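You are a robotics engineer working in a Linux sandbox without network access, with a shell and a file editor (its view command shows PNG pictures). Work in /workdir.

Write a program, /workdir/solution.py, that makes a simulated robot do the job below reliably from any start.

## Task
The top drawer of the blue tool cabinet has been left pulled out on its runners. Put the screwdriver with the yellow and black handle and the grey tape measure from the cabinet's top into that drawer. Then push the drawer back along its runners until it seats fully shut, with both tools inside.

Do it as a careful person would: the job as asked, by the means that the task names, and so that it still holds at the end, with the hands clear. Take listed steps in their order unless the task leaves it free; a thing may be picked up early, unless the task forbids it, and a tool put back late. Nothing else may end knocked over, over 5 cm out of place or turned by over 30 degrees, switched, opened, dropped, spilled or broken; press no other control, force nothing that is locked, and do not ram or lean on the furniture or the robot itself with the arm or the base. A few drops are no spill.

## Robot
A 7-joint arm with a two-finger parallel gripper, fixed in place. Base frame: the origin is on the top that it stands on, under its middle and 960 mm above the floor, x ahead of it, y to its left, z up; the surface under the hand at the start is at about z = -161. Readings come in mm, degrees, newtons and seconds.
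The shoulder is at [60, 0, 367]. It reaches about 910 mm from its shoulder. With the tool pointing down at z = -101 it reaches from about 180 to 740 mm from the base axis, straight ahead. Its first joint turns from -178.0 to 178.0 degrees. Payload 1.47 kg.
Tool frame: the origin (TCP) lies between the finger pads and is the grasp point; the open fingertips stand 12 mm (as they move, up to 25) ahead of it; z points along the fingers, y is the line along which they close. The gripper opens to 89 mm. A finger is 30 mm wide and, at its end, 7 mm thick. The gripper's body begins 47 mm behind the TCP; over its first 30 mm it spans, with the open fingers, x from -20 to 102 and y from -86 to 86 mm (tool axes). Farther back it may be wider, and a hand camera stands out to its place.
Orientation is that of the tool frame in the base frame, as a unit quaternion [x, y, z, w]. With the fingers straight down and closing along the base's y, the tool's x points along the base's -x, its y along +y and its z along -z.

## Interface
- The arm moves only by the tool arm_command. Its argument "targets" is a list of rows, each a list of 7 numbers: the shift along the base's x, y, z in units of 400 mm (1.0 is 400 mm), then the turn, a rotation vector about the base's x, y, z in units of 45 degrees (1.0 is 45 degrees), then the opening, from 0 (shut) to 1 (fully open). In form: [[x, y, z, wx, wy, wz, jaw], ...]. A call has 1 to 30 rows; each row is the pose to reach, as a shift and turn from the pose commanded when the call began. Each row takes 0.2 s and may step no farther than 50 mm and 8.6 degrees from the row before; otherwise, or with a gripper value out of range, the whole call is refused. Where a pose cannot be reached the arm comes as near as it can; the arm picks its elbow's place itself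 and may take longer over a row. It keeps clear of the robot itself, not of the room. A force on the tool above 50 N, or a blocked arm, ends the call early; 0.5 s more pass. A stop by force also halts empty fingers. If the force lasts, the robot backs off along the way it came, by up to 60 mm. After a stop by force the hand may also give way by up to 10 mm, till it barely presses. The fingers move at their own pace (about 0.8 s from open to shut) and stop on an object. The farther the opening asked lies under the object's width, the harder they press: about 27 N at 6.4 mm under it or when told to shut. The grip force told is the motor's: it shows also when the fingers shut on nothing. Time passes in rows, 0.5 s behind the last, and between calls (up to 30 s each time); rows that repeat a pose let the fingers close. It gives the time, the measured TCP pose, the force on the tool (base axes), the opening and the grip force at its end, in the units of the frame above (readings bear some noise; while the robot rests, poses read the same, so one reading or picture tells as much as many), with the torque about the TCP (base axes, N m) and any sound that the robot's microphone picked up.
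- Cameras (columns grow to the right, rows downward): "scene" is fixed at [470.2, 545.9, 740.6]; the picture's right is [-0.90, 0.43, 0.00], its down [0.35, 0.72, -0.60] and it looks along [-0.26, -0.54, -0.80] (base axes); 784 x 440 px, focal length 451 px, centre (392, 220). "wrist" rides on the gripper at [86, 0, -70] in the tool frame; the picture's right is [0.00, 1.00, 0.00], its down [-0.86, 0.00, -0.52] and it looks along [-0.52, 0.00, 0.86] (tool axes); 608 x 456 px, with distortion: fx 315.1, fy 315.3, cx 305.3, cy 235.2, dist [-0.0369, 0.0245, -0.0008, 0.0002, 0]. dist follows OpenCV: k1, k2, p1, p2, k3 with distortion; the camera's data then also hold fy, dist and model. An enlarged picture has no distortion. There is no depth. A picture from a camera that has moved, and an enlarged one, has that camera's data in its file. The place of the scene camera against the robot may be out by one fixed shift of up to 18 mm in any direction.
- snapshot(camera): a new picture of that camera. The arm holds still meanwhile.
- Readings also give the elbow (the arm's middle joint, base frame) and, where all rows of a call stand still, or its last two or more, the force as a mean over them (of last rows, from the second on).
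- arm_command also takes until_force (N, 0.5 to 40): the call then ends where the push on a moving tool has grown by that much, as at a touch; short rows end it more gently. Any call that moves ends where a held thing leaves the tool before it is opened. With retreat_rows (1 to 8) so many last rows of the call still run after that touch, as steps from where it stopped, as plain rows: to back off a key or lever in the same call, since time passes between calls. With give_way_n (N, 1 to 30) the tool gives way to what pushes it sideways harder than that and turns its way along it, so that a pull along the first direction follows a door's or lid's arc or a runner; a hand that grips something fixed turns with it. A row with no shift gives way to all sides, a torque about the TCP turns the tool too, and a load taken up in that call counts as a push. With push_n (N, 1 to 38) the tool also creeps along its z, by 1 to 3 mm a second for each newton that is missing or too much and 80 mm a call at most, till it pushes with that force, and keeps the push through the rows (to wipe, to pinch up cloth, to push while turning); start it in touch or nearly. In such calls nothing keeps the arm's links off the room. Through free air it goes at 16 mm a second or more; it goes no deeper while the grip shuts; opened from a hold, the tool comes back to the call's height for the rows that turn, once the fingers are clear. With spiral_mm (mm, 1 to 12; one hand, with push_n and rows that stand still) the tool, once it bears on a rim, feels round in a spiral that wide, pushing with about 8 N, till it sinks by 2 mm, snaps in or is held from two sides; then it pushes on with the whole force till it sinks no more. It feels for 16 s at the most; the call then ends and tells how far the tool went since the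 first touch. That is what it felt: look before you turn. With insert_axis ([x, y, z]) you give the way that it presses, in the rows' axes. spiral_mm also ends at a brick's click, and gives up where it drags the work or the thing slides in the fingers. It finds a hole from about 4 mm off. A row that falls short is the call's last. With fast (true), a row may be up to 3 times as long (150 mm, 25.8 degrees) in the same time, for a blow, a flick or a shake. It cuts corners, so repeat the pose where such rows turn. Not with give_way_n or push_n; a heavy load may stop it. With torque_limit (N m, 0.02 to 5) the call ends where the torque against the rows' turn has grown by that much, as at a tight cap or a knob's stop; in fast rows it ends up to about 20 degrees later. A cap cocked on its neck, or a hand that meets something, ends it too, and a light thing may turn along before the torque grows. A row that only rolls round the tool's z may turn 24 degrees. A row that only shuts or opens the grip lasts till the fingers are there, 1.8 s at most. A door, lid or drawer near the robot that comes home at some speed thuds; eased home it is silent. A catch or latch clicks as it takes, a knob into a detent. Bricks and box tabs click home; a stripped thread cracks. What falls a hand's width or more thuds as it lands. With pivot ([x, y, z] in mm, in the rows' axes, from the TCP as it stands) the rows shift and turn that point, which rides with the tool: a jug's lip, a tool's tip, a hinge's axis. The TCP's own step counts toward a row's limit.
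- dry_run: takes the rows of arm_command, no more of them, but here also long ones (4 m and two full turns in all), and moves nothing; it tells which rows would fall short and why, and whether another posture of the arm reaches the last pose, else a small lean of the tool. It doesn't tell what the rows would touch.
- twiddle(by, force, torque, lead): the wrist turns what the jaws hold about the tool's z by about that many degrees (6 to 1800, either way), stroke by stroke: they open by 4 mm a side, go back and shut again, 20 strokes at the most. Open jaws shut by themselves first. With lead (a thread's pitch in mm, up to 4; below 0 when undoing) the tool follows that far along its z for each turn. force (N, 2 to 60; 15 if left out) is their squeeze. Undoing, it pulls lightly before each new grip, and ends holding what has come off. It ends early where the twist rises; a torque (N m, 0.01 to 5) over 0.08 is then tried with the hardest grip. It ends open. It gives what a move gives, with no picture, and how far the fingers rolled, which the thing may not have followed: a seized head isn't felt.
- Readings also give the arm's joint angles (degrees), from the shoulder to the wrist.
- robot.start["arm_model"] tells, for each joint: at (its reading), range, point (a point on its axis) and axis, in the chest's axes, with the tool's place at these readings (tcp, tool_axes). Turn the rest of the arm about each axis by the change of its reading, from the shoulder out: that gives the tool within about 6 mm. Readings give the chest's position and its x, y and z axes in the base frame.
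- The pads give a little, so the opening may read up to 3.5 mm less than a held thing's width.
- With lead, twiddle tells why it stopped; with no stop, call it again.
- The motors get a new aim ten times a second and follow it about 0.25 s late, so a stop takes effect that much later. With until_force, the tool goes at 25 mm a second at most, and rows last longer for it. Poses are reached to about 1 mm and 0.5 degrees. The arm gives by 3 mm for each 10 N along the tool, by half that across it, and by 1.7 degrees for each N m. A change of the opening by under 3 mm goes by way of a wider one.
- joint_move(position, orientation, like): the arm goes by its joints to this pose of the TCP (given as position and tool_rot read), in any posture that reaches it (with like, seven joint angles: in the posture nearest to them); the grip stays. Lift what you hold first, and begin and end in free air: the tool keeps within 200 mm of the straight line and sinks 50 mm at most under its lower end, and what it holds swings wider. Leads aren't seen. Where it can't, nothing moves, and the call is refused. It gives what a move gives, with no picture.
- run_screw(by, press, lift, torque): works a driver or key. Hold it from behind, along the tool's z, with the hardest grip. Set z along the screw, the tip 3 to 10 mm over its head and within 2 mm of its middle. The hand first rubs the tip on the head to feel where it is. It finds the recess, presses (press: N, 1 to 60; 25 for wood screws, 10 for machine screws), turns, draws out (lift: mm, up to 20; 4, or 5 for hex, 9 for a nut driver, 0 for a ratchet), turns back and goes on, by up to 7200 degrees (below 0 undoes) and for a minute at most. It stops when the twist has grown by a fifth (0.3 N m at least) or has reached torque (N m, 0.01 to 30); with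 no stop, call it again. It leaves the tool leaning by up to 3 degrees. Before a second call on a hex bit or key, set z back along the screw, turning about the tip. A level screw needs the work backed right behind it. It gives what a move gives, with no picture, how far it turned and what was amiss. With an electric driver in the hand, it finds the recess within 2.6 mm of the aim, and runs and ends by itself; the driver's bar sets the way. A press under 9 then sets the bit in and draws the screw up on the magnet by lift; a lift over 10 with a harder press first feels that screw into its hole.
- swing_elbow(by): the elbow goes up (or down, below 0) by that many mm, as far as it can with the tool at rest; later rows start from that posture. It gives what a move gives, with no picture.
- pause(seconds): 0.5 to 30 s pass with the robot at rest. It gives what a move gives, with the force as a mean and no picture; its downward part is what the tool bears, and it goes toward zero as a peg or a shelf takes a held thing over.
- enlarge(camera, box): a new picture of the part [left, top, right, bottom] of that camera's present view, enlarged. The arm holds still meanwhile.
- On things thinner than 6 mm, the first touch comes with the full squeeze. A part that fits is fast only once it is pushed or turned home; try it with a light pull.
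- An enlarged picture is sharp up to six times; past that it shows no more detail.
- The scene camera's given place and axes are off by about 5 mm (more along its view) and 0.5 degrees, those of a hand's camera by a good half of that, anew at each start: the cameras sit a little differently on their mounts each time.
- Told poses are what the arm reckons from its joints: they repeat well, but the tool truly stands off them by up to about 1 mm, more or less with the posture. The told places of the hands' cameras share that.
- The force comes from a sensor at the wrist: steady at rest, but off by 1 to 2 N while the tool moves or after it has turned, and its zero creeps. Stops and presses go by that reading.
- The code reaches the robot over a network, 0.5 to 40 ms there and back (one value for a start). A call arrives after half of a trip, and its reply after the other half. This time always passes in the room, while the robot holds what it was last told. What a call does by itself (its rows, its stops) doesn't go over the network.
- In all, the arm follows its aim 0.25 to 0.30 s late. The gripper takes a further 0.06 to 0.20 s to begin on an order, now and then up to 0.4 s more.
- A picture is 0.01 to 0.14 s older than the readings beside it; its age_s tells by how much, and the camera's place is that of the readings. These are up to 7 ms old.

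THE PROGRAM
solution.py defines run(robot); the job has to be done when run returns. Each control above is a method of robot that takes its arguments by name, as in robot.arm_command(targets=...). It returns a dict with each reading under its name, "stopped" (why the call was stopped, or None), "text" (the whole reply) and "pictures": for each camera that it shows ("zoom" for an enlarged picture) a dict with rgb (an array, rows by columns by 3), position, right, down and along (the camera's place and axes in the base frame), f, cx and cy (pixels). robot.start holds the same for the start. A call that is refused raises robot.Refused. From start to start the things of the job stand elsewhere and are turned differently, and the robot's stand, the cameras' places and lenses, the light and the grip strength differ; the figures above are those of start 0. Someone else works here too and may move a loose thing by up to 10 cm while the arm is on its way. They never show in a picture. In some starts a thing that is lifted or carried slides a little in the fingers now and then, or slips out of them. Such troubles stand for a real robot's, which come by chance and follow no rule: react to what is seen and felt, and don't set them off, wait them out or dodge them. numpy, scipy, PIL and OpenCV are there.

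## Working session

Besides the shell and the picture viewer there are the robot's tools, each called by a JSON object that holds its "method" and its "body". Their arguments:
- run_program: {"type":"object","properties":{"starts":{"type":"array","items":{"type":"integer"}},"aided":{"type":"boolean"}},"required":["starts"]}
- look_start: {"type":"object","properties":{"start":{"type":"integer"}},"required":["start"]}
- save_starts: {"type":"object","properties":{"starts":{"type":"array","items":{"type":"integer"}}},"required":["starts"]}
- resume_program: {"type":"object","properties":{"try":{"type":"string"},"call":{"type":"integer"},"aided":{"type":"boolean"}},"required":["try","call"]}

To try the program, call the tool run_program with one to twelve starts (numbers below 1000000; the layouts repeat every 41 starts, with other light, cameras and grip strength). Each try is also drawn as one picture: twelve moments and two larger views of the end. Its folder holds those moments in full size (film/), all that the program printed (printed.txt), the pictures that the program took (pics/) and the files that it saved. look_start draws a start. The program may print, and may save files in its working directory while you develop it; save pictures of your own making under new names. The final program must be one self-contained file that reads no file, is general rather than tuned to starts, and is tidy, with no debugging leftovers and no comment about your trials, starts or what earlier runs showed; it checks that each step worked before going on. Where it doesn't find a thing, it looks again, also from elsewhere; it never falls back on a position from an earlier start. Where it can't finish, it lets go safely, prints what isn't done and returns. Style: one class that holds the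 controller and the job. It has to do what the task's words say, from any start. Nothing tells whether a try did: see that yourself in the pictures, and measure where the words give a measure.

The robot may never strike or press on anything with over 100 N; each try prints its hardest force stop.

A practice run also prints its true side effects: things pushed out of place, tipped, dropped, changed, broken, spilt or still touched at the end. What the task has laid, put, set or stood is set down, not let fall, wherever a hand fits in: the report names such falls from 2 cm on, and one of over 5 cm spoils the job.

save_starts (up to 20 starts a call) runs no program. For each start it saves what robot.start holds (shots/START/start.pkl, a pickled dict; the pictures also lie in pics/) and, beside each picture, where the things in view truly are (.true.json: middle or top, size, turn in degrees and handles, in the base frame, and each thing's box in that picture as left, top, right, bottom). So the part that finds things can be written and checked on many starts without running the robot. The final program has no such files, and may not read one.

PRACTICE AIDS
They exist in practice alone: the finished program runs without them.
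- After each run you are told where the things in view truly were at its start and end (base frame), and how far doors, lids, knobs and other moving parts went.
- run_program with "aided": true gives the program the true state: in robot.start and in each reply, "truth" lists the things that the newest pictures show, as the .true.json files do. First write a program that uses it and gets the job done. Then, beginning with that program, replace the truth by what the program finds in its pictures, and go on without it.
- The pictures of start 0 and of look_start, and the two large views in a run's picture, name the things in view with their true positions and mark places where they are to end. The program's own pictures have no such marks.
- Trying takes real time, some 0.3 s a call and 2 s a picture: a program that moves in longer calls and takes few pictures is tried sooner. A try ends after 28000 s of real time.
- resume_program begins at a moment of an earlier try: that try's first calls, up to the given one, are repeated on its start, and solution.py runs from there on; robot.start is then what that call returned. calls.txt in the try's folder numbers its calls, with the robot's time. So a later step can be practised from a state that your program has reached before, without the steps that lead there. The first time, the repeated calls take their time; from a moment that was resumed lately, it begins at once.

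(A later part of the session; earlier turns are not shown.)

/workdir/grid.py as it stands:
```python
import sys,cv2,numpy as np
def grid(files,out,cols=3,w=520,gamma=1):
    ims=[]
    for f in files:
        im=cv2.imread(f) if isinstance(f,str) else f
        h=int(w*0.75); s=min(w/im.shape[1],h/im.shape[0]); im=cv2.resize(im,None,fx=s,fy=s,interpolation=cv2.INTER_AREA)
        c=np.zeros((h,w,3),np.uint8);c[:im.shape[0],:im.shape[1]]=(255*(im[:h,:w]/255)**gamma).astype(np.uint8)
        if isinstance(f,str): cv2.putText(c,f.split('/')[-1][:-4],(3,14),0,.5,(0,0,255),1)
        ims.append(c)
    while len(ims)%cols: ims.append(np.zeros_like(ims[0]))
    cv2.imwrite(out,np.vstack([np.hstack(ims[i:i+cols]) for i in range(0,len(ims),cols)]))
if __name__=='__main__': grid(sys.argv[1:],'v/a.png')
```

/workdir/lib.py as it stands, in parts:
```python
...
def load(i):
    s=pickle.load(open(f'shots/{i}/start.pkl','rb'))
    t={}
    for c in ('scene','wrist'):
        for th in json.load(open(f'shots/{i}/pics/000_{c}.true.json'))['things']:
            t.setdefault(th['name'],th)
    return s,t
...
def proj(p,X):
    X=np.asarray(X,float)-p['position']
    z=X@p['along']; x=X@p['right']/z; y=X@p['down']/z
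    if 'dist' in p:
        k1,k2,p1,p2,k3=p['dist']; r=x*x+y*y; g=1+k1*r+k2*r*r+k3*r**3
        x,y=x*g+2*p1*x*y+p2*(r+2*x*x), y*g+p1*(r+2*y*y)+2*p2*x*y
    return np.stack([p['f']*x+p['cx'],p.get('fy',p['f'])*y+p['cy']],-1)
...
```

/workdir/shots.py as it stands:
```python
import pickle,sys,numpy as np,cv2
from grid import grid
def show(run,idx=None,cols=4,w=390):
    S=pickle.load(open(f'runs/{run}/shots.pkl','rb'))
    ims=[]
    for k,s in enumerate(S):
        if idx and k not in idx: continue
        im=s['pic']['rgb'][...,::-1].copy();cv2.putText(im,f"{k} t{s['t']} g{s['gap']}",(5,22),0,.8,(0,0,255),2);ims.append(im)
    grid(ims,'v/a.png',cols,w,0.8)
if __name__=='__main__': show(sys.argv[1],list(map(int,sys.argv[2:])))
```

```bash
cd /workdir; cat > dump.py <<'E'
import pickle,sys,numpy as np
for run in sys.argv[1:]:
    S=pickle.load(open(f'runs/{run}/shots.pkl','rb'))
    print(run)
    for k,s in enumerate(S):
        T={t['name']:t for t in s['truth']}
        o=f"{k:2d} t{s['t']:6.1f} g{s['gap']:5.1f} h{np.round(s['hand'][:3,3])}"
        for n in ('cross screwdriver','tape measure'):
            if n in T: o+=f" | {n[:5]} {np.round(T[n]['centre'])} {T[n]['yaw']:.0f} {T[n]['foot_top_z']}"
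        print(o)
E
python dump.py 008_start13 008_start40 008_start16 008_start1; cat runs/008_start13/trace.txt | cut -c1-200 | head -50
```

```text
008_start13
 0 t   3.1 g 88.8 h[445. 134. 300.] | cross [ 449. -120.   15.] 54 [0.0, 31.0] | tape  [299.   3.  33.] 170 [0.0, 67.0]
 1 t   6.3 g 88.8 h[ 424. -170.  260.] | cross [ 449. -120.   15.] 54 [0.0, 31.0] | tape  [299.   3.  33.] 170 [0.0, 67.0]
 2 t   9.9 g 58.7 h[ 424. -154.   97.] | cross [ 449. -120.   15.] 54 [0.0, 31.0] | tape  [299.   3.  33.] 170 [0.0, 67.0]
 3 t  19.9 g 59.1 h[ 425. -154.   98.] | cross [373. -80.  15.] 75 [-6.0, 36.0] | tape  [299.   3.  33.] 170 [0.0, 67.0]
 4 t  21.7 g 59.1 h[ 362. -120.   97.] | cross [373. -80.  15.] 75 [-6.0, 36.0] | tape  [299.   3.  33.] 170 [0.0, 67.0]
 5 t  27.5 g 33.7 h[ 363. -121.   28.] | cross [373. -80.  15.] 76 [-6.0, 37.0] | tape  [299.   3.  33.] 170 [0.0, 67.0]
 6 t  28.7 g 33.7 h[ 361. -120.   72.] | cross [372. -78.  59.] 76 [38.0, 81.0] | tape  [299.   3.  33.] 170 [0.0, 67.0]
 7 t  31.5 g 32.7 h[604.  36.  73.] | cross [584.  75.  60.] 117 [39.0, 82.0] | tape  [299.   3.  33.] 170 [0.0, 67.0]
 8 t  41.5 g 46.9 h[603.  38.  73.] | cross [ 585.   76. -146.] 117 [-167.0, -125.0] | tape  [299.   3.  33.] 170 [0.0, 67.0]
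 9 t  46.7 g 61.7 h[314.   0. 106.] | cross [ 585.   76. -146.] 117 [-167.0, -125.0] | tape  [299.   3.  33.] 170 [0.0, 67.0]
10 t  52.3 g 32.0 h[299.   2.  38.] | cross [ 585.   76. -146.] 117 [-167.0, -125.0] | tape  [298.   3.  33.] 170 [0.0, 67.0]
11 t  53.5 g 32.0 h[300.   3.  83.] | cross [ 585.   76. -146.] 117 [-167.0, -125.0] | tape  [299.   3.  79.] 170 [45.0, 112.0]
12 t  56.4 g 32.0 h[377. 263.  81.] | cross [ 585.   76. -146.] 117 [-167.0, -125.0] | tape  [376. 263.  78.] 155 [44.0, 112.0]
13 t  66.6 g 47.5 h[377. 263.  83.] | cross [ 585.   76. -146.] 117 [-167.0, -125.0] | tape  [ 377.  264. -128.] 155 [-162.0, -94.0]
14 t  69.6 g 47.5 h[445. 135. 300.] | cross [ 585.   76. -146.] 117 [-167.0, -125.0] | tape  [ 377.  264. -128.] 155 [-162.0, -94.0]
15 t  96.0 g 88.8 h[448. 165. 170.] | cross [ 429.  -79. -146.] 117 [-167.0, -125.0] | tape  [ 221.  108. -128.] 155 [-162.0, -94.0]
008_start40
 0 t   4.0 g 88.8 h[ 410. -220.  300.] | cross [ 146. -209.   15.] 77 [0.0, 31.0] | tape  [ 243. -269.   33.] 39 [0.0, 67.0]
 1 t   6.9 g 88.8 h[ 179. -420.  260.] | cross [ 146. -209.   15.] 77 [0.0, 31.0] | tape  [ 243. -269.   33.] 39 [0.0, 67.0]
 2 t   9.3 g 58.9 h[ 140. -237.   98.] | cross [ 146. -209.   15.] 77 [0.0, 31.0] | tape  [ 243. -269.   33.] 39 [0.0, 67.0]
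 3 t  19.1 g 59.2 h[ 140. -237.   97.] | cross [  80. -279.   15.] 77 [0.0, 31.0] | tape  [ 243. -269.   33.] 39 [0.0, 67.0]
 4 t  21.1 g 59.2 h[  69. -320.   98.] | cross [  80. -279.   15.] 77 [0.0, 31.0] | tape  [ 243. -269.   33.] 39 [0.0, 67.0]
 5 t  26.5 g 33.2 h[  71. -320.   28.] | cross [  80. -279.   15.] 77 [-1.0, 32.0] | tape  [ 243. -269.   33.] 39 [0.0, 67.0]
 6 t  28.3 g 33.2 h[  70. -320.  117.] | cross [  79. -279.  105.] 77 [89.0, 121.0] | tape  [ 243. -269.   33.] 39 [0.0, 67.0]
 7 t  31.9 g 33.2 h[ 453. -320.  117.] | cross [ 439. -281.  104.] 110 [88.0, 121.0] | tape  [ 243. -269.   33.] 39 [0.0, 67.0]
 8 t  42.5 g 47.2 h[ 452. -319.  118.] | cross [ 436. -280. -146.] 111 [-161.0, -130.0] | tape  [ 243. -269.   33.] 39 [0.0, 67.0]
 9 t  47.8 g 62.0 h[ 243. -270.  108.] | cross [ 436. -280. -146.] 111 [-161.0, -130.0] | tape  [ 243. -269.   33.] 39 [0.0, 67.0]
10 t  53.2 g 32.0 h[ 243. -269.   37.] | cross [ 436. -280. -146.] 111 [-161.0, -130.0] | tape  [ 243. -269.   33.] 39 [0.0, 67.0]
11 t  54.6 g 32.0 h[ 242. -269.   83.] | cross [ 436. -280. -146.] 111 [-161.0, -130.0] | tape  [ 242. -269.   80.] 39 [46.0, 114.0]
12 t  57.5 g 32.0 h[453. -80.  82.] | cross [ 436. -280. -146.] 111 [-161.0, -130.0] | tape  [453. -80.  78.] 70 [45.0, 112.0]
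13 t  67.5 g 47.6 h[453. -80.  82.] | cross [ 436. -280. -146.] 111 [-161.0, -130.0] | tape  [ 452.  -80. -128.] 70 [-162.0, -94.0]
14 t  70.0 g 47.6 h[ 410. -221.  300.] | cross [ 436. -280. -146.] 111 [-161.0, -130.0] | tape  [ 452.  -80. -128.] 70 [-162.0, -94.0]
15 t  97.8 g 88.8 h[ 435. -200.  171.] | cross [ 216. -280. -146.] 111 [-161.0, -130.0] | tape  [ 232.  -80. -128.] 70 [-162.0, -94.0]
008_start16
 0 t   2.8 g 88.8 h[ 220. -210.  300.] | cross [355.   3.  15.] -58 [0.0, 31.0] | tape  [244.  82.  33.] 84 [0.0, 67.0]
 1 t   6.8 g 88.8 h[420.  20. 260.] | cross [355.   3.  15.] -58 [0.0, 31.0] | tape  [244.  82.  33.] 84 [0.0, 67.0]
 2 t  10.0 g 58.8 h[333.  39.  98.] | cross [355.   3.  15.] -58 [0.0, 31.0] | tape  [244.  82.  33.] 84 [0.0, 67.0]
 3 t  16.1 g 33.2 h[332.  39.  27.] | cross [355.   3.  15.] -58 [-1.0, 31.0] | tape  [244.  82.  33.] 84 [0.0, 67.0]
 4 t  17.5 g 33.2 h[333.  39.  72.] | cross [355.   3.  60.] -59 [43.0, 77.0] | tape  [244.  82.  33.] 84 [0.0, 67.0]
 5 t  19.5 g  0.0 h[316. -92.  72.] | cross [346. -35.  15.] -57 [-6.0, 36.0] | tape  [244.  82.  33.] 84 [0.0, 67.0]
 6 t  21.8 g 60.0 h[315. -92. 120.] | cross [346. -35.  15.] -57 [-6.0, 36.0] | tape  [244.  82.  33.] 84 [0.0, 67.0]
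 7 t  23.8 g 60.0 h[323.   1.  98.] | cross [346. -35.  15.] -57 [-6.0, 36.0] | tape  [244.  82.  33.] 84 [0.0, 67.0]
 8 t  29.4 g 33.2 h[323.  -1.  27.] | cross [346. -35.  15.] -57 [-6.0, 36.0] | tape  [244.  82.  33.] 84 [0.0, 67.0]
 9 t  30.8 g 33.2 h[323.   0.  72.] | cross [346. -34.  60.] -57 [39.0, 81.0] | tape  [244.  82.  33.] 84 [0.0, 67.0]
10 t  35.7 g 33.2 h[   1. -252.   73.] | cross [  40. -267.   61.] -19 [41.0, 82.0] | tape  [244.  82.  33.] 84 [0.0, 67.0]
11 t  45.9 g 47.2 h[   0. -252.   72.] | cross [  40. -268. -146.] -20 [-167.0, -125.0] | tape  [244.  82.  33.] 84 [0.0, 67.0]
12 t  51.6 g 62.4 h[245.  96. 106.] | cross [  40. -268. -146.] -20 [-167.0, -125.0] | tape  [244.  82.  33.] 84 [0.0, 67.0]
13 t  57.0 g 32.0 h[244.  84.  37.] | cross [  40. -268. -146.] -20 [-167.0, -125.0] | tape  [244.  82.  34.] 84 [0.0, 67.0]
14 t  58.2 g 32.0 h[244.  82.  82.] | cross [  40. -268. -146.] -20 [-167.0, -125.0] | tape  [244.  81.  79.] 84 [45.0, 112.0]
15 t  61.8 g 32.0 h[ 321. -252.   83.] | cross [  40. -268. -146.] -20 [-167.0, -125.0] | tape  [ 319. -253.   72.] 20 [37.0, 107.0]
16 t  70.9 g 47.6 h[ 321. -252.   83.] | cross [  40. -268. -146.] -20 [-167.0, -125.0] | tape  [ 320. -253. -128.] 20 [-162.0, -94.0]
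17 t  73.9 g 47.6 h[ 219. -210.  300.] | cross [  40. -268. -146.] -20 [-167.0, -125.0] | tape  [ 320. -253. -128.] 20 [-162.0, -94.0]
18 t 100.3 g 88.8 h[ 203. -240.  170.] | cross [  40.  -48. -146.] -20 [-167.0, -125.0] | tape  [ 320.  -33. -128.] 20 [-162.0, -94.0]
008_start1
 0 t   3.1 g 88.9 h[374. 205. 300.] | cross [105. 190.  15.] 98 [0.0, 31.0] | tape  [281.   0.  33.] 180 [0.0, 67.0]
 1 t   6.2 g 88.9 h[353. -99. 260.] | cross [105. 190.  15.] 98 [0.0, 31.0] | tape  [281.   0.  33.] 180 [0.0, 67.0]
 2 t  14.1 g 33.8 h[ 94. 267. 100.] | cross [105. 190.  15.] 98 [0.0, 31.0] | tape  [281.   0.  33.] 180 [0.0, 67.0]
 3 t  26.3 g 33.8 h[ 82. 357. 100.] | cross [ 91. 279.  15.] 98 [0.0, 31.0] | tape  [281.   0.  33.] 180 [0.0, 67.0]
 4 t  28.0 g 58.9 h[ 93. 268.  99.] | cross [ 91. 279.  15.] 98 [0.0, 31.0] | tape  [281.   0.  33.] 180 [0.0, 67.0]
 5 t  33.5 g 31.9 h[ 95. 254.  30.] | cross [ 91. 279.  15.] 98 [0.0, 31.0] | tape  [281.   0.  33.] 180 [0.0, 67.0]
 6 t  34.4 g 31.9 h[ 94. 255.  40.] | cross [ 90. 281.  25.] 98 [9.0, 41.0] | tape  [281.   0.  33.] 180 [0.0, 67.0]
 7 t  40.4 g 30.4 h[521. 118.  76.] | cross [505. 135.  58.] 135 [36.0, 79.0] | tape  [281.   0.  33.] 180 [0.0, 67.0]
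 8 t  50.1 g 46.7 h[521. 118.  76.] | cross [ 503.  134. -146.] 133 [-161.0, -130.0] | tape  [281.   0.  33.] 180 [0.0, 67.0]
 9 t  55.4 g 61.6 h[297.   0. 106.] | cross [ 503.  134. -146.] 133 [-161.0, -130.0] | tape  [281.   0.  33.] 180 [0.0, 67.0]
10 t  61.2 g 31.9 h[282.   0.  38.] | cross [ 503.  134. -146.] 133 [-161.0, -130.0] | tape  [281.   0.  34.] 180 [0.0, 67.0]
11 t  62.6 g 31.9 h[282.   0.  82.] | cross [ 503.  134. -146.] 133 [-161.0, -130.0] | tape  [280.   0.  78.] 180 [44.0, 111.0]
12 t  66.0 g 31.9 h[307. 334.  84.] | cross [ 503.  134. -146.] 133 [-161.0, -130.0] | tape  [307. 337. -31.] 155 [-65.0, 3.0]
13 t  67.3 g  0.0 h[304. 331.  26.] | cross [ 503.  134. -146.] 133 [-161.0, -130.0] | tape  [ 308.  338. -128.] 157 [-162.0, -94.0]
14 t  70.1 g 60.4 h[307. 333. 121.] | cross [ 503.  134. -146.] 133 [-161.0, -130.0] | tape  [ 308.  338. -128.] 157 [-162.0, -94.0]
15 t  73.2 g 60.4 h[374. 205. 300.] | cross [ 503.  134. -146.] 133 [-161.0, -130.0] | tape  [ 308.  338. -128.] 157 [-162.0, -94.0]
16 t  99.7 g 88.9 h[377. 236. 170.] | cross [ 347.  -21. -146.] 133 [-161.0, -130.0] | tape  [ 152.  183. -128.] 157 [-162.0, -94.0]
   . joi 0 3.1 [445.4, 133.6, 300.2] F [-1.1, -0.3, -0.2] M [0.04, -0.14, -0.02] gap 88.8 [18, -10, 1, 132, 0, 58, -26] 
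   . snapshot {'camera': 'wrist'}
   . dry 3 None
   . arm 12 6.3 [424.3, -169.7, 259.6] F [-1.6, 0.3, -0.6] M [-0.03, -0.23, -0.02] gap 88.8 [-7, -8, -18, 137, -3, 51, 2] 
   . snapshot {'camera': 'wrist'}
   . dry 4 None
   . dry 8 None
   . arm 12 9.9 [423.9, -153.8, 97.1] F [-0.9, 0.0, 0.0] M [0.0, -0.11, -0.01] gap 58.7 [-10, 15, -12, 145, 9, 21, -84] 
   . snapshot {'camera': 'wrist'}
   . arm 1 10.8 [425.3, -154.0, 98.4] F [-1.5, -0.3, -0.4] M [0.04, -0.2, -0.02] gap 58.7 [-10, 15, -12, 144, 9, 21, -83] 
   . arm 15 14.4 [423.4, -154.4, 26.6] F [0.4, 0.1, 0.3] M [-0.02, 0.05, 0.01] gap 58.7 [-16, 29, -5, 142, 14, 10, -88] 
   . arm 1 15.7 [423.9, -153.6, 26.9] F [0.3, -0.4, 0.2] M [0.06, 0.04, 0.01] gap 0.0 [-16, 29, -5, 142, 14, 10, -88] 
   . arm 1 17.1 [423.9, -153.6, 26.8] F [0.2, 0.0, 0.1] M [0.01, 0.03, 0.0] gap 59.1 [-16, 29, -5, 142, 14, 10, -88] 
   . arm 4 18.5 [424.0, -154.5, 97.9] F [0.3, 0.0, 0.4] M [0.0, 0.02, 0.01] gap 59.1 [-8, 15, -13, 144, 10, 21, -84] 
   . dry 2 None
   . dry 6 None
   . arm 1 19.9 [424.6, -154.0, 97.5] F [0.1, -0.1, 0.0] M [0.02, 0.01, 0.0] gap 59.1 [-8, 15, -13, 144, 10, 21, -84] 
   . snapshot {'camera': 'wrist'}
   . dry 2 None
   . dry 6 None
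   . arm 3 21.7 [362.0, -120.4, 97.3] F [0.4, -0.3, 0.1] M [0.04, 0.05, 0.0] gap 59.1 [-10, 6, -11, 159, 4, 15, -100] 
   . snapshot {'camera': 'wrist'}
   . arm 1 22.5 [361.6, -120.3, 97.3] F [0.1, -0.1, -0.2] M [0.02, 0.01, 0.0] gap 59.1 [-10, 6, -11, 159, 4, 16, -100] 
   . arm 14 25.9 [362.8, -121.3, 27.8] F [0.2, 0.1, 0.2] M [-0.02, 0.03, 0.0] gap 59.1 [-18, 24, -1, 155, 13, 2, -106] 
   . arm 1 27.5 [362.6, -121.3, 27.9] F [0.4, 0.1, -0.1] M [-0.04, 0.03, -0.01] gap 33.7 [-18, 24, -1, 155, 13, 2, -106] 
   . snapshot {'camera': 'wrist'}
   . arm 3 28.7 [361.3, -119.7, 72.0] F [0.1, 0.0, -1.1] M [-0.03, 0.02, -0.02] gap 33.7 [-12, 12, -8, 158, 8, 10, -103] 
   . snapshot {'camera': 'wrist'}
   . arm 11 31.5 [603.7, 36.4, 73.0] F [0.4, -0.2, -0.4] M [-0.01, 0.06, 0.0] gap 32.7 [2, 37, 2, 110, -2, 32, -110] 
   . snapshot {'camera': 'wrist'}
   . arm 7 33.5 [602.7, 38.1, -97.8] F [0.7, -0.1, -0.7] M [-0.01, 0.07, -0.01] gap 32.7 [3, 64, 0, 98, -2, 18, -110] 
   . arm 20 37.3 [602.3, 37.7, -133.2] F [-0.3, -0.1, -0.1] M [-0.01, -0.05, 0.01] gap 32.7 [3, 70, 1, 93, -2, 17, -110] stopped in row 16: the force on the tool changed by as much as was asked; the c
   . arm 1 38.5 [602.6, 38.1, -133.2] F [-0.4, -0.1, 0.2] M [0.02, -0.06, 0.01] gap 46.9 [4, 70, 0, 93, -2, 18, -109] 
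   . arm 4 39.9 [602.1, 37.9, -73.5] F [0.1, -0.2, -0.3] M [0.03, 0.02, 0.0] gap 46.9 [3, 60, 1, 100, -3, 20, -109] 
   . arm 5 41.5 [603.3, 38.1, 72.7] F [-0.2, 0.1, 0.4] M [0.01, -0.04, 0.0] gap 46.9 [2, 38, 2, 110, -2, 32, -110] 
   . snapshot {'camera': 'wrist'}
   . dry 6 None
   . dry 11 None
   . arm 20 46.7 [314.2, 0.4, 106.0] F [-1.0, 0.1, -0.4] M [-0.01, -0.1, 0.01] gap 61.7 [19, -2, -20, 162, 2, 31, 7] 
   . snapshot {'camera': 'wrist'}
   . arm 1 47.5 [314.4, 0.4, 105.5] F [-0.6, 0.2, -0.7] M [-0.02, -0.05, 0.01] gap 61.7 [19, -2, -20, 162, 2, 31, 7] 
   . arm 14 50.9 [299.2, 2.4, 37.4] F [-0.1, -0.2, 0.0] M [0.02, -0.01, -0.02] gap 61.7 [17, 16, -12, 162, 26, 15, -10] 
   . arm 1 52.3 [299.3, 2.4, 37.5] F [-0.2, -0.2, 0.1] M [0.03, -0.02, -0.03] gap 32.0 [17, 16, -12, 162, 26, 15, -10] 
   . snapshot {'camera': 'wrist'}
   . arm 3 53.5 [300.3, 2.7, 82.6] F [0.2, 0.1, -2.6] M [-0.02, 0.0, -0.01] gap 32.0 [24, 3, -23, 165, 8, 25, 3] 
   . snapshot {'camera': 'wrist'}
   . arm 11 56.4 [376.9, 262.9, 81.4] F [-0.3, -0.1, -2.3] M [0.0, -0.07, -0.01] gap 32.0 [41, 22, -4, 135, 25, 31, 40] 
   . snapshot {'camera': 'wrist'}
   . arm 7 58.4 [378.4, 262.5, -87.9] F [-0.3, -0.2, -2.3] M [0.02, -0.06, 0.0] gap 32.0 [35, 53, 4, 122, 35, 13, 28] 
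   . arm 20 62.5 [377.1, 262.9, -124.1] F [-0.1, 0.0, -2.9] M [0.0, -0.01, -0.01] gap 32.0 [34, 60, 5, 117, 35, 10, 27] stopped in row 18: the force on the tool changed by as much as was asked; the co
```

```bash
cd /workdir; python - <<'E'
from grid import grid
grid([f'shots/{i}/pics/000_scene.png' for i in (0,1,2,7,13,16)],'v/a.png',2,784)
import cv2
im=cv2.imread('v/a.png');print(im.shape)
ims=[cv2.imread(f'shots/{i}/pics/000_scene.png') for i in (0,1,2,7,13,16)]
import numpy as np
cv2.imwrite('v/a.png',np.vstack([np.hstack(ims[i:i+2]) for i in (0,2,4)]))
E
python shots.py 008_start13 0 1 2 5 7 8 9 10 12 13 14 15; cp v/a.png v/b.png; python - <<'E'
import cv2,numpy as np
ims=[cv2.imread(f'/workdir/shots/{i}/pics/000_scene.png') for i in (0,1,2,7,13,16)]
cv2.imwrite('/workdir/v/a.png',np.vstack([np.hstack(ims[i:i+2]) for i in (0,2,4)]))
E
```

```text
(1764, 1568, 3)
```

View /workdir/v/a.png

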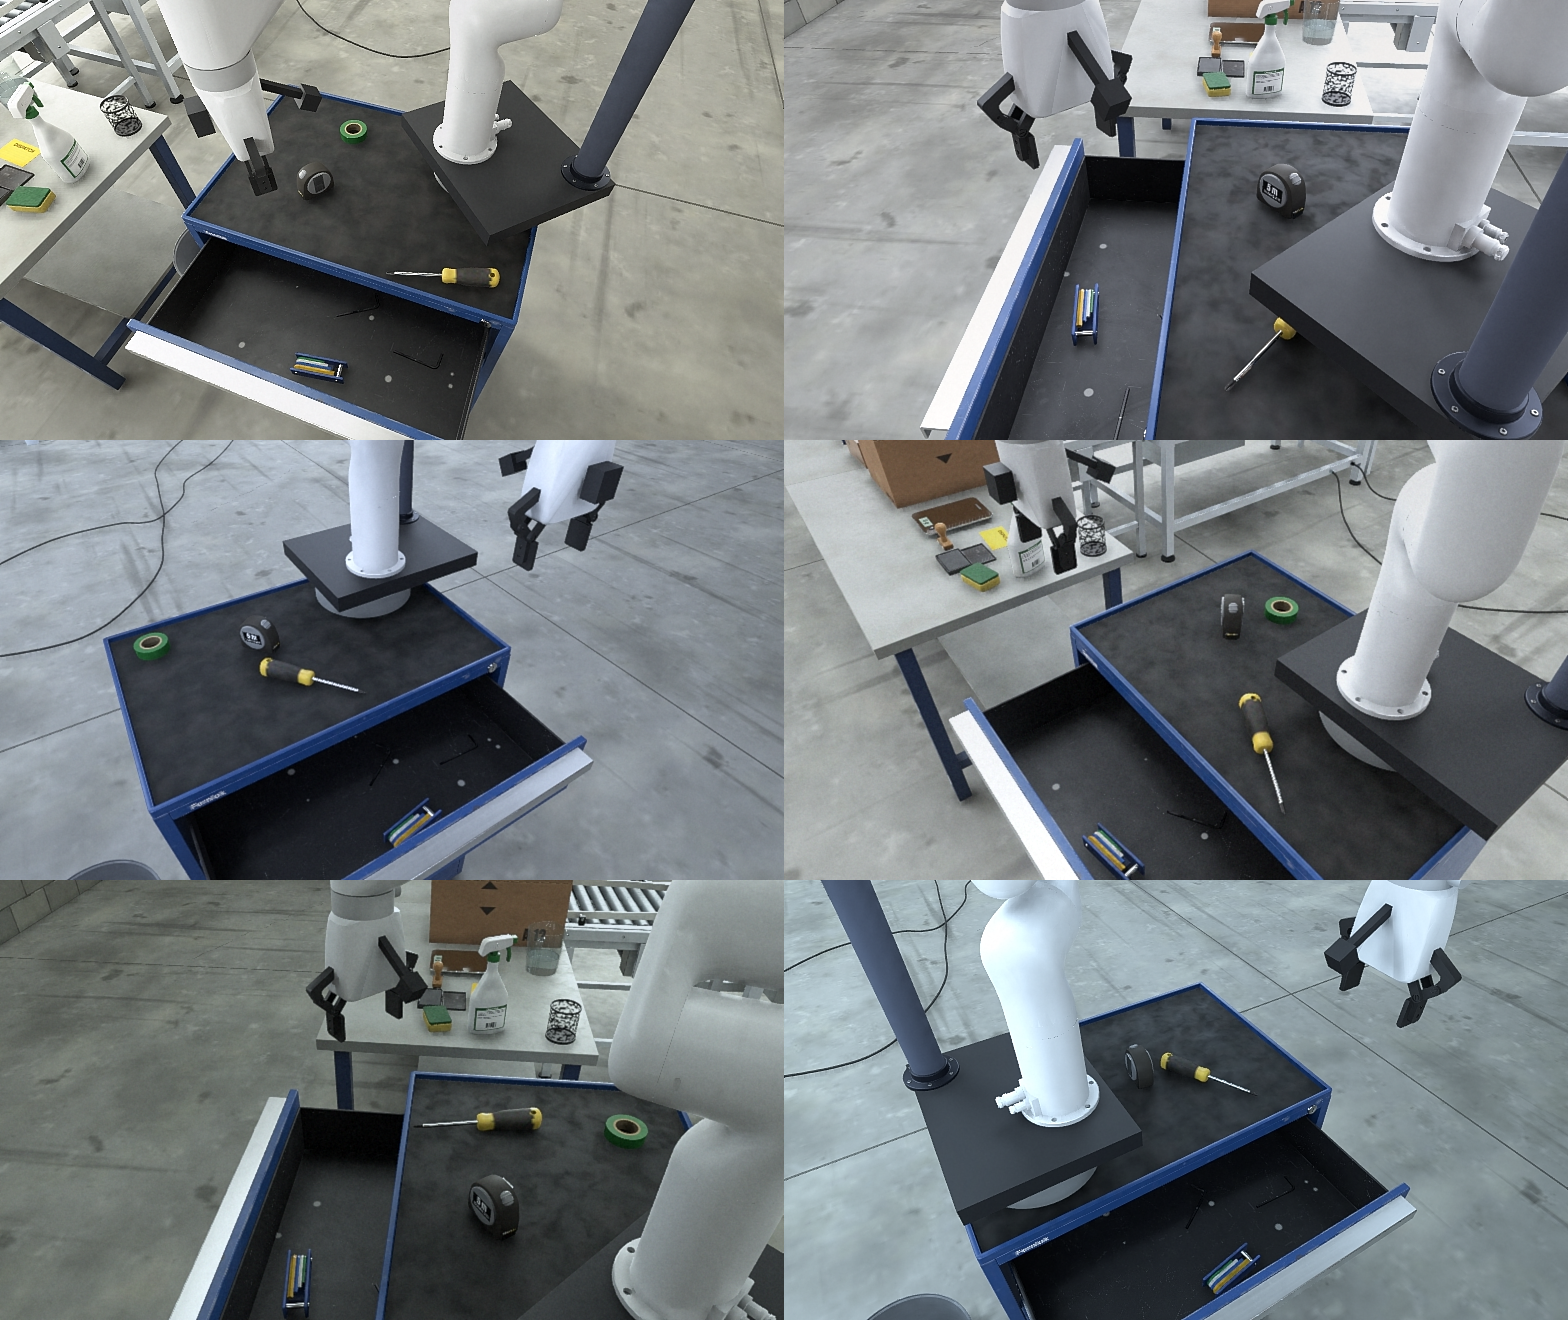

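View /workdir/v/b.png

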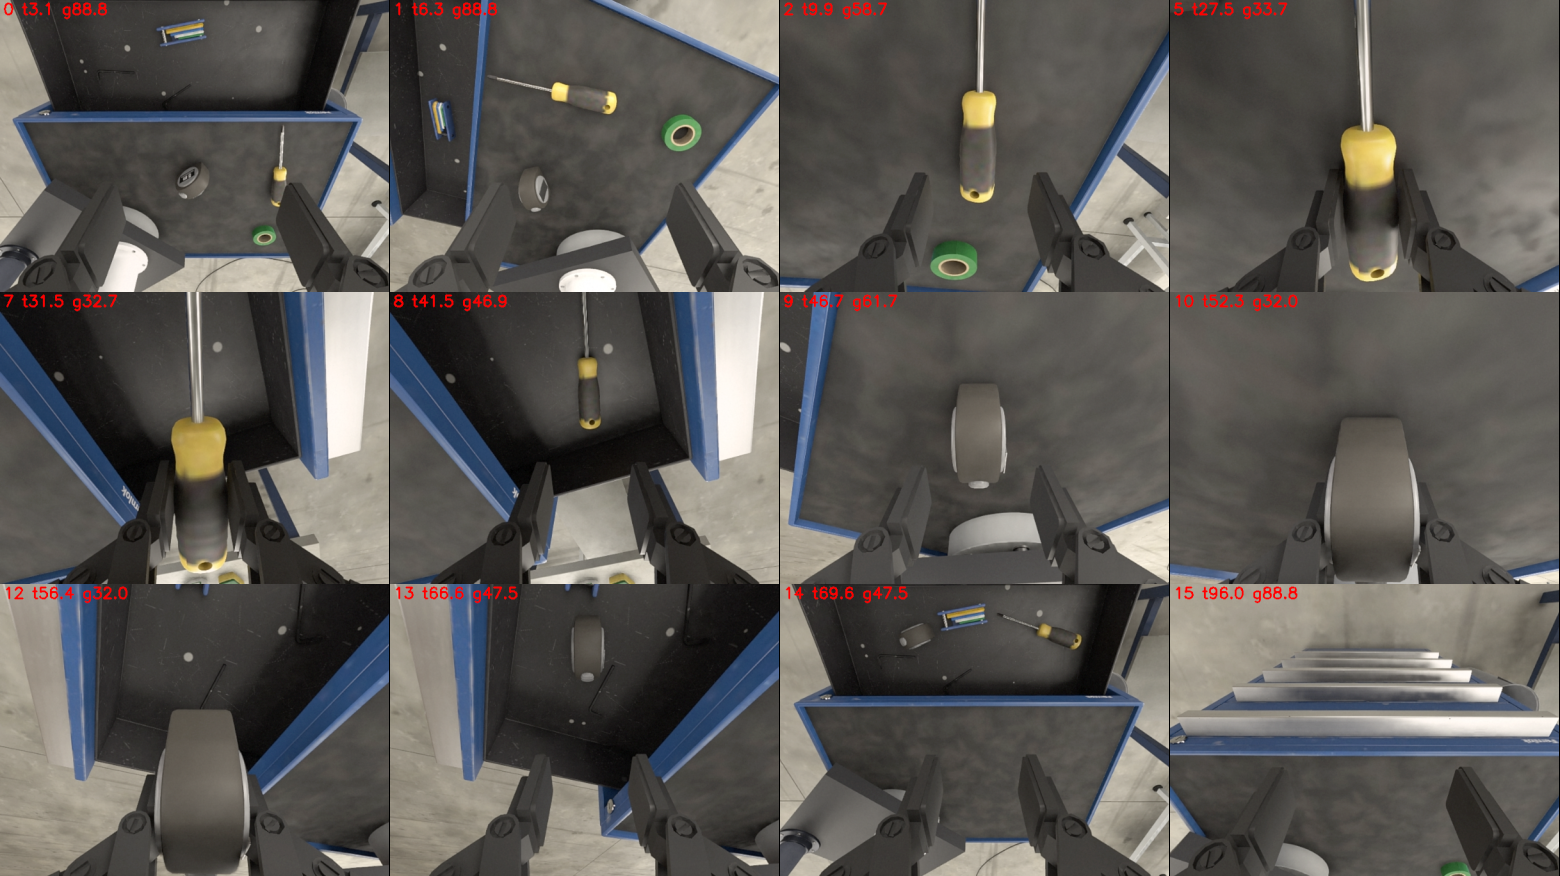

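```bash
cd /workdir; cat > feat.py <<'E'
import pickle,glob,numpy as np,cv2,sys
from lib import *
from grid import grid
runs=sorted(glob.glob('runs/00[678]*'))
ims=[]
for r in runs[::2][:10]:
    S=pickle.load(open(r+'/shots.pkl','rb'))
    s=S[1];p=s['pic'];T={t['name']:t for t in s['truth']}
    if 'tape measure' not in T: s=S[0];p=s['pic'];T={t['name']:t for t in s['truth']}
    c=proj(p,T['tape measure']['centre']).round().astype(int)
    rgb=cv2.GaussianBlur(p['rgb'].astype(np.float32),(0,0),1.0)
    L=np.log(rgb+6)
    pad=lambda a:np.pad(a,((70,70),(70,70))+((0,0),)*(a.ndim-2),mode='edge')[c[1]:c[1]+140,c[0]:c[0]+140]
    w=pad(L[...,0]-L[...,2]); g=pad(L.mean(-1))
    w=w-np.median(w); g0=np.median(g)
    print(r,'mat grey',np.exp(g0).round(),'warm p95 %.3f'%np.percentile(w[40:100,40:100],90),'noise %.3f'%(1.48*np.median(abs(w))))
    a=np.hstack([pad(p['rgb'])[...,::-1],cv2.applyColorMap(np.clip(w*600+100,0,255).astype(np.uint8),cv2.COLORMAP_TURBO),cv2.applyColorMap(np.clip((g-g0)*110+100,0,255).astype(np.uint8),cv2.COLORMAP_TURBO)])
    ims.append(cv2.resize(a,None,fx=1.6,fy=1.6))
cv2.imwrite('v/a.png',np.vstack([np.hstack(ims[i:i+2]) for i in range(0,10,2)]))
E
python feat.py
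```

```text
runs/006_start19 mat grey 80.0 warm p95 0.089 noise 0.022
runs/007_start22 mat grey 43.0 warm p95 0.094 noise 0.033
runs/007_start28 mat grey 67.0 warm p95 0.095 noise 0.024
runs/007_start7 mat grey 76.0 warm p95 0.098 noise 0.021
runs/008_start1 mat grey 82.0 warm p95 0.091 noise 0.021
runs/008_start12 mat grey 53.0 warm p95 0.094 noise 0.023
runs/008_start16 mat grey 56.0 warm p95 0.088 noise 0.027
runs/008_start20 mat grey 80.0 warm p95 0.010 noise 0.021
runs/008_start28 mat grey 67.0 warm p95 0.095 noise 0.024
runs/008_start6 mat grey 58.0 warm p95 0.094 noise 0.026
```

View /workdir/v/a.png

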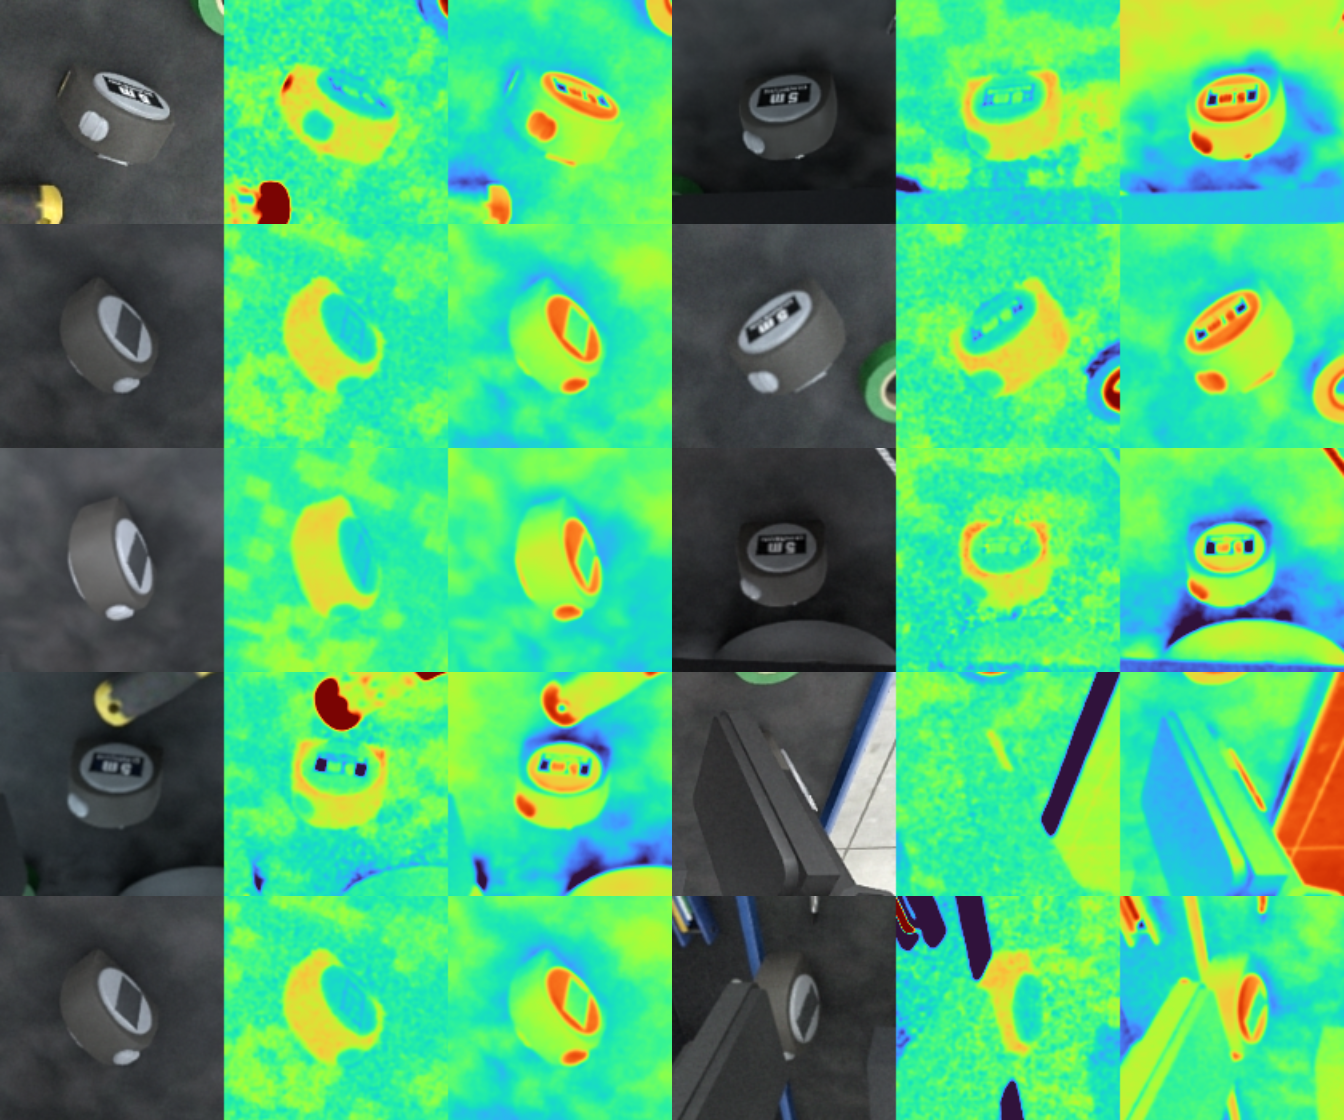

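```bash
cd /workdir; cat > feat2.py <<'E'
import pickle,glob,numpy as np,cv2,sys
from lib import *
from grid import grid
ims=[]
for r,ks in (('008_start13',(0,9,13,14)),('008_start12',(0,-7,-3,-2)),('007_start22',(0,-7,-3,-2))):
    S=pickle.load(open('runs/'+r+'/shots.pkl','rb'))
    for k in ks:
        p=S[k]['pic']
        rgb=cv2.GaussianBlur(p['rgb'].astype(np.float32),(0,0),1.0)
        L=np.log(rgb+6);w=L[...,0]-L[...,2];g=L.mean(-1)
        dark=g<np.percentile(g,60)
        w=w-np.median(w[dark])
        ims.append(cv2.applyColorMap(np.clip(w*600+100,0,255).astype(np.uint8),cv2.COLORMAP_TURBO))
grid(ims,'v/a.png',4,390)
E
python feat2.py
```

```text
(no output)
```

View /workdir/v/a.png

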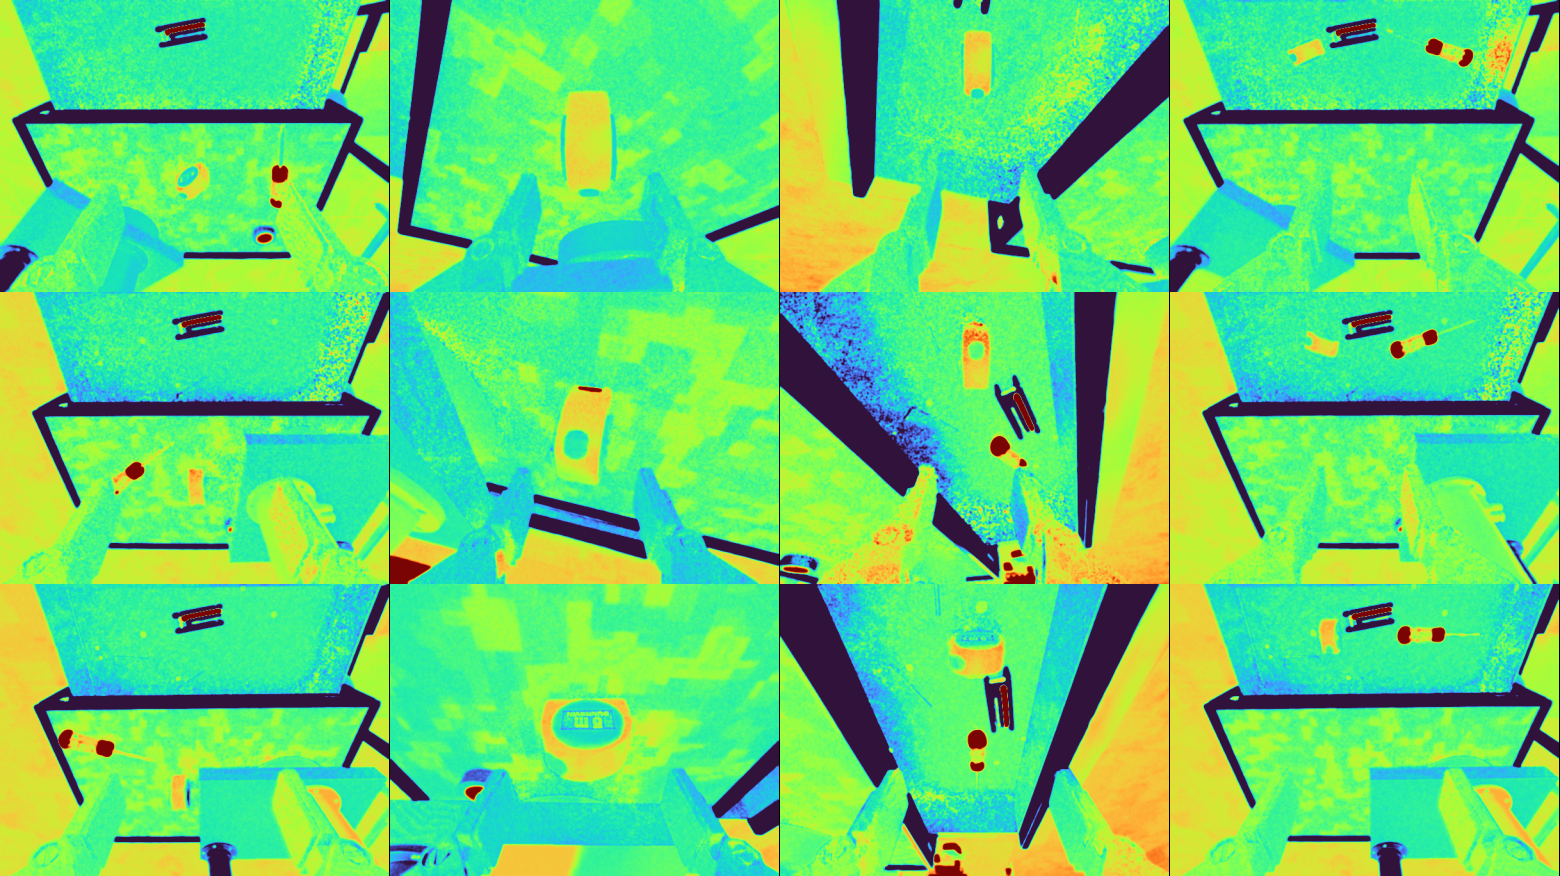

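```bash
cd /workdir; cat > side.py <<'E'
import pickle,glob,numpy as np,cv2,sys
from lib import *
from scipy.spatial.transform import Rotation as R
print({load(i)[0]['pictures'][c].get('model') for i in range(40) for c in ('scene','wrist')},{c:np.ptp([load(i)[0]['pictures'][c].get('dist',[0]*5) for i in range(40)],axis=0) for c in ('scene','wrist')},{load(i)[0]['pictures']['wrist']['rgb'].shape for i in range(40)},{load(i)[0]['pictures']['scene']['rgb'].shape for i in range(40)})
acc={1:[], -1:[]};top=[]
xs=np.arange(-50,50,.25)
for r in sorted(glob.glob('runs/00[678]*')):
    for s in pickle.load(open(r+'/shots.pkl','rb')):
        T={t['name']:t for t in s['truth']};p=s['pic']
        if 'tape measure' not in T: continue
        t=T['tape measure'];c=np.array(t['centre']);M=R.from_euler('z',t['yaw'],degrees=True).as_matrix()
        if abs(c[2]-33)>2: continue
        v=(p['position']-c)@M;d=np.linalg.norm(v);v/=d
        uv=proj(p,c)
        if not(60<uv[0]<550 and 40<uv[1]<270): continue
        L=np.log(cv2.GaussianBlur(p['rgb'].astype(np.float32),(0,0),.7)+6);w=L[...,0]-L[...,2];g=L.mean(-1)
        def samp(P):
            m=proj(p,P@M.T+c).astype(np.float32)
            o=[cv2.remap(a,m[...,0],m[...,1],1) for a in (w,g)]
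            return np.stack([a-np.median(np.r_[a[0],a[-1],a[:,0],a[:,-1]]) for a in o],-1)
        X,Z=np.meshgrid(xs,-xs)
        if abs(v[1])>.45: acc[int(np.sign(v[1]))].append(samp(np.stack([X,0*X+15*np.sign(v[1]),Z],-1)))
        if abs(v[1])<.2 and d<260:
            A=np.radians(X*2.4+0);top.append(samp(np.stack([-2.5+33.5*np.sin(A),Z,33.5*np.cos(A)],-1)))
rows=[]
for a in (acc[1],acc[-1],top):
    print(len(a));m=np.median(a,0)
    ims=[cv2.applyColorMap(np.clip(m[...,0]*600+100,0,255).astype(np.uint8),cv2.COLORMAP_TURBO),cv2.applyColorMap(np.clip(m[...,1]*110+100,0,255).astype(np.uint8),cv2.COLORMAP_TURBO)]
    for im in ims:
        for k in range(0,400,40): im[k,::4]=0;im[::4,k]=0
    rows.append(np.vstack(ims))
cv2.imwrite('v/a.png',np.hstack(rows))
E
python side.py
```

```text
{None, 'radial'} {'scene': array([0, 0, 0, 0, 0]), 'wrist': array([0., 0., 0., 0., 0.])} {(456, 608, 3)} {(440, 784, 3)}
3
5
19
```

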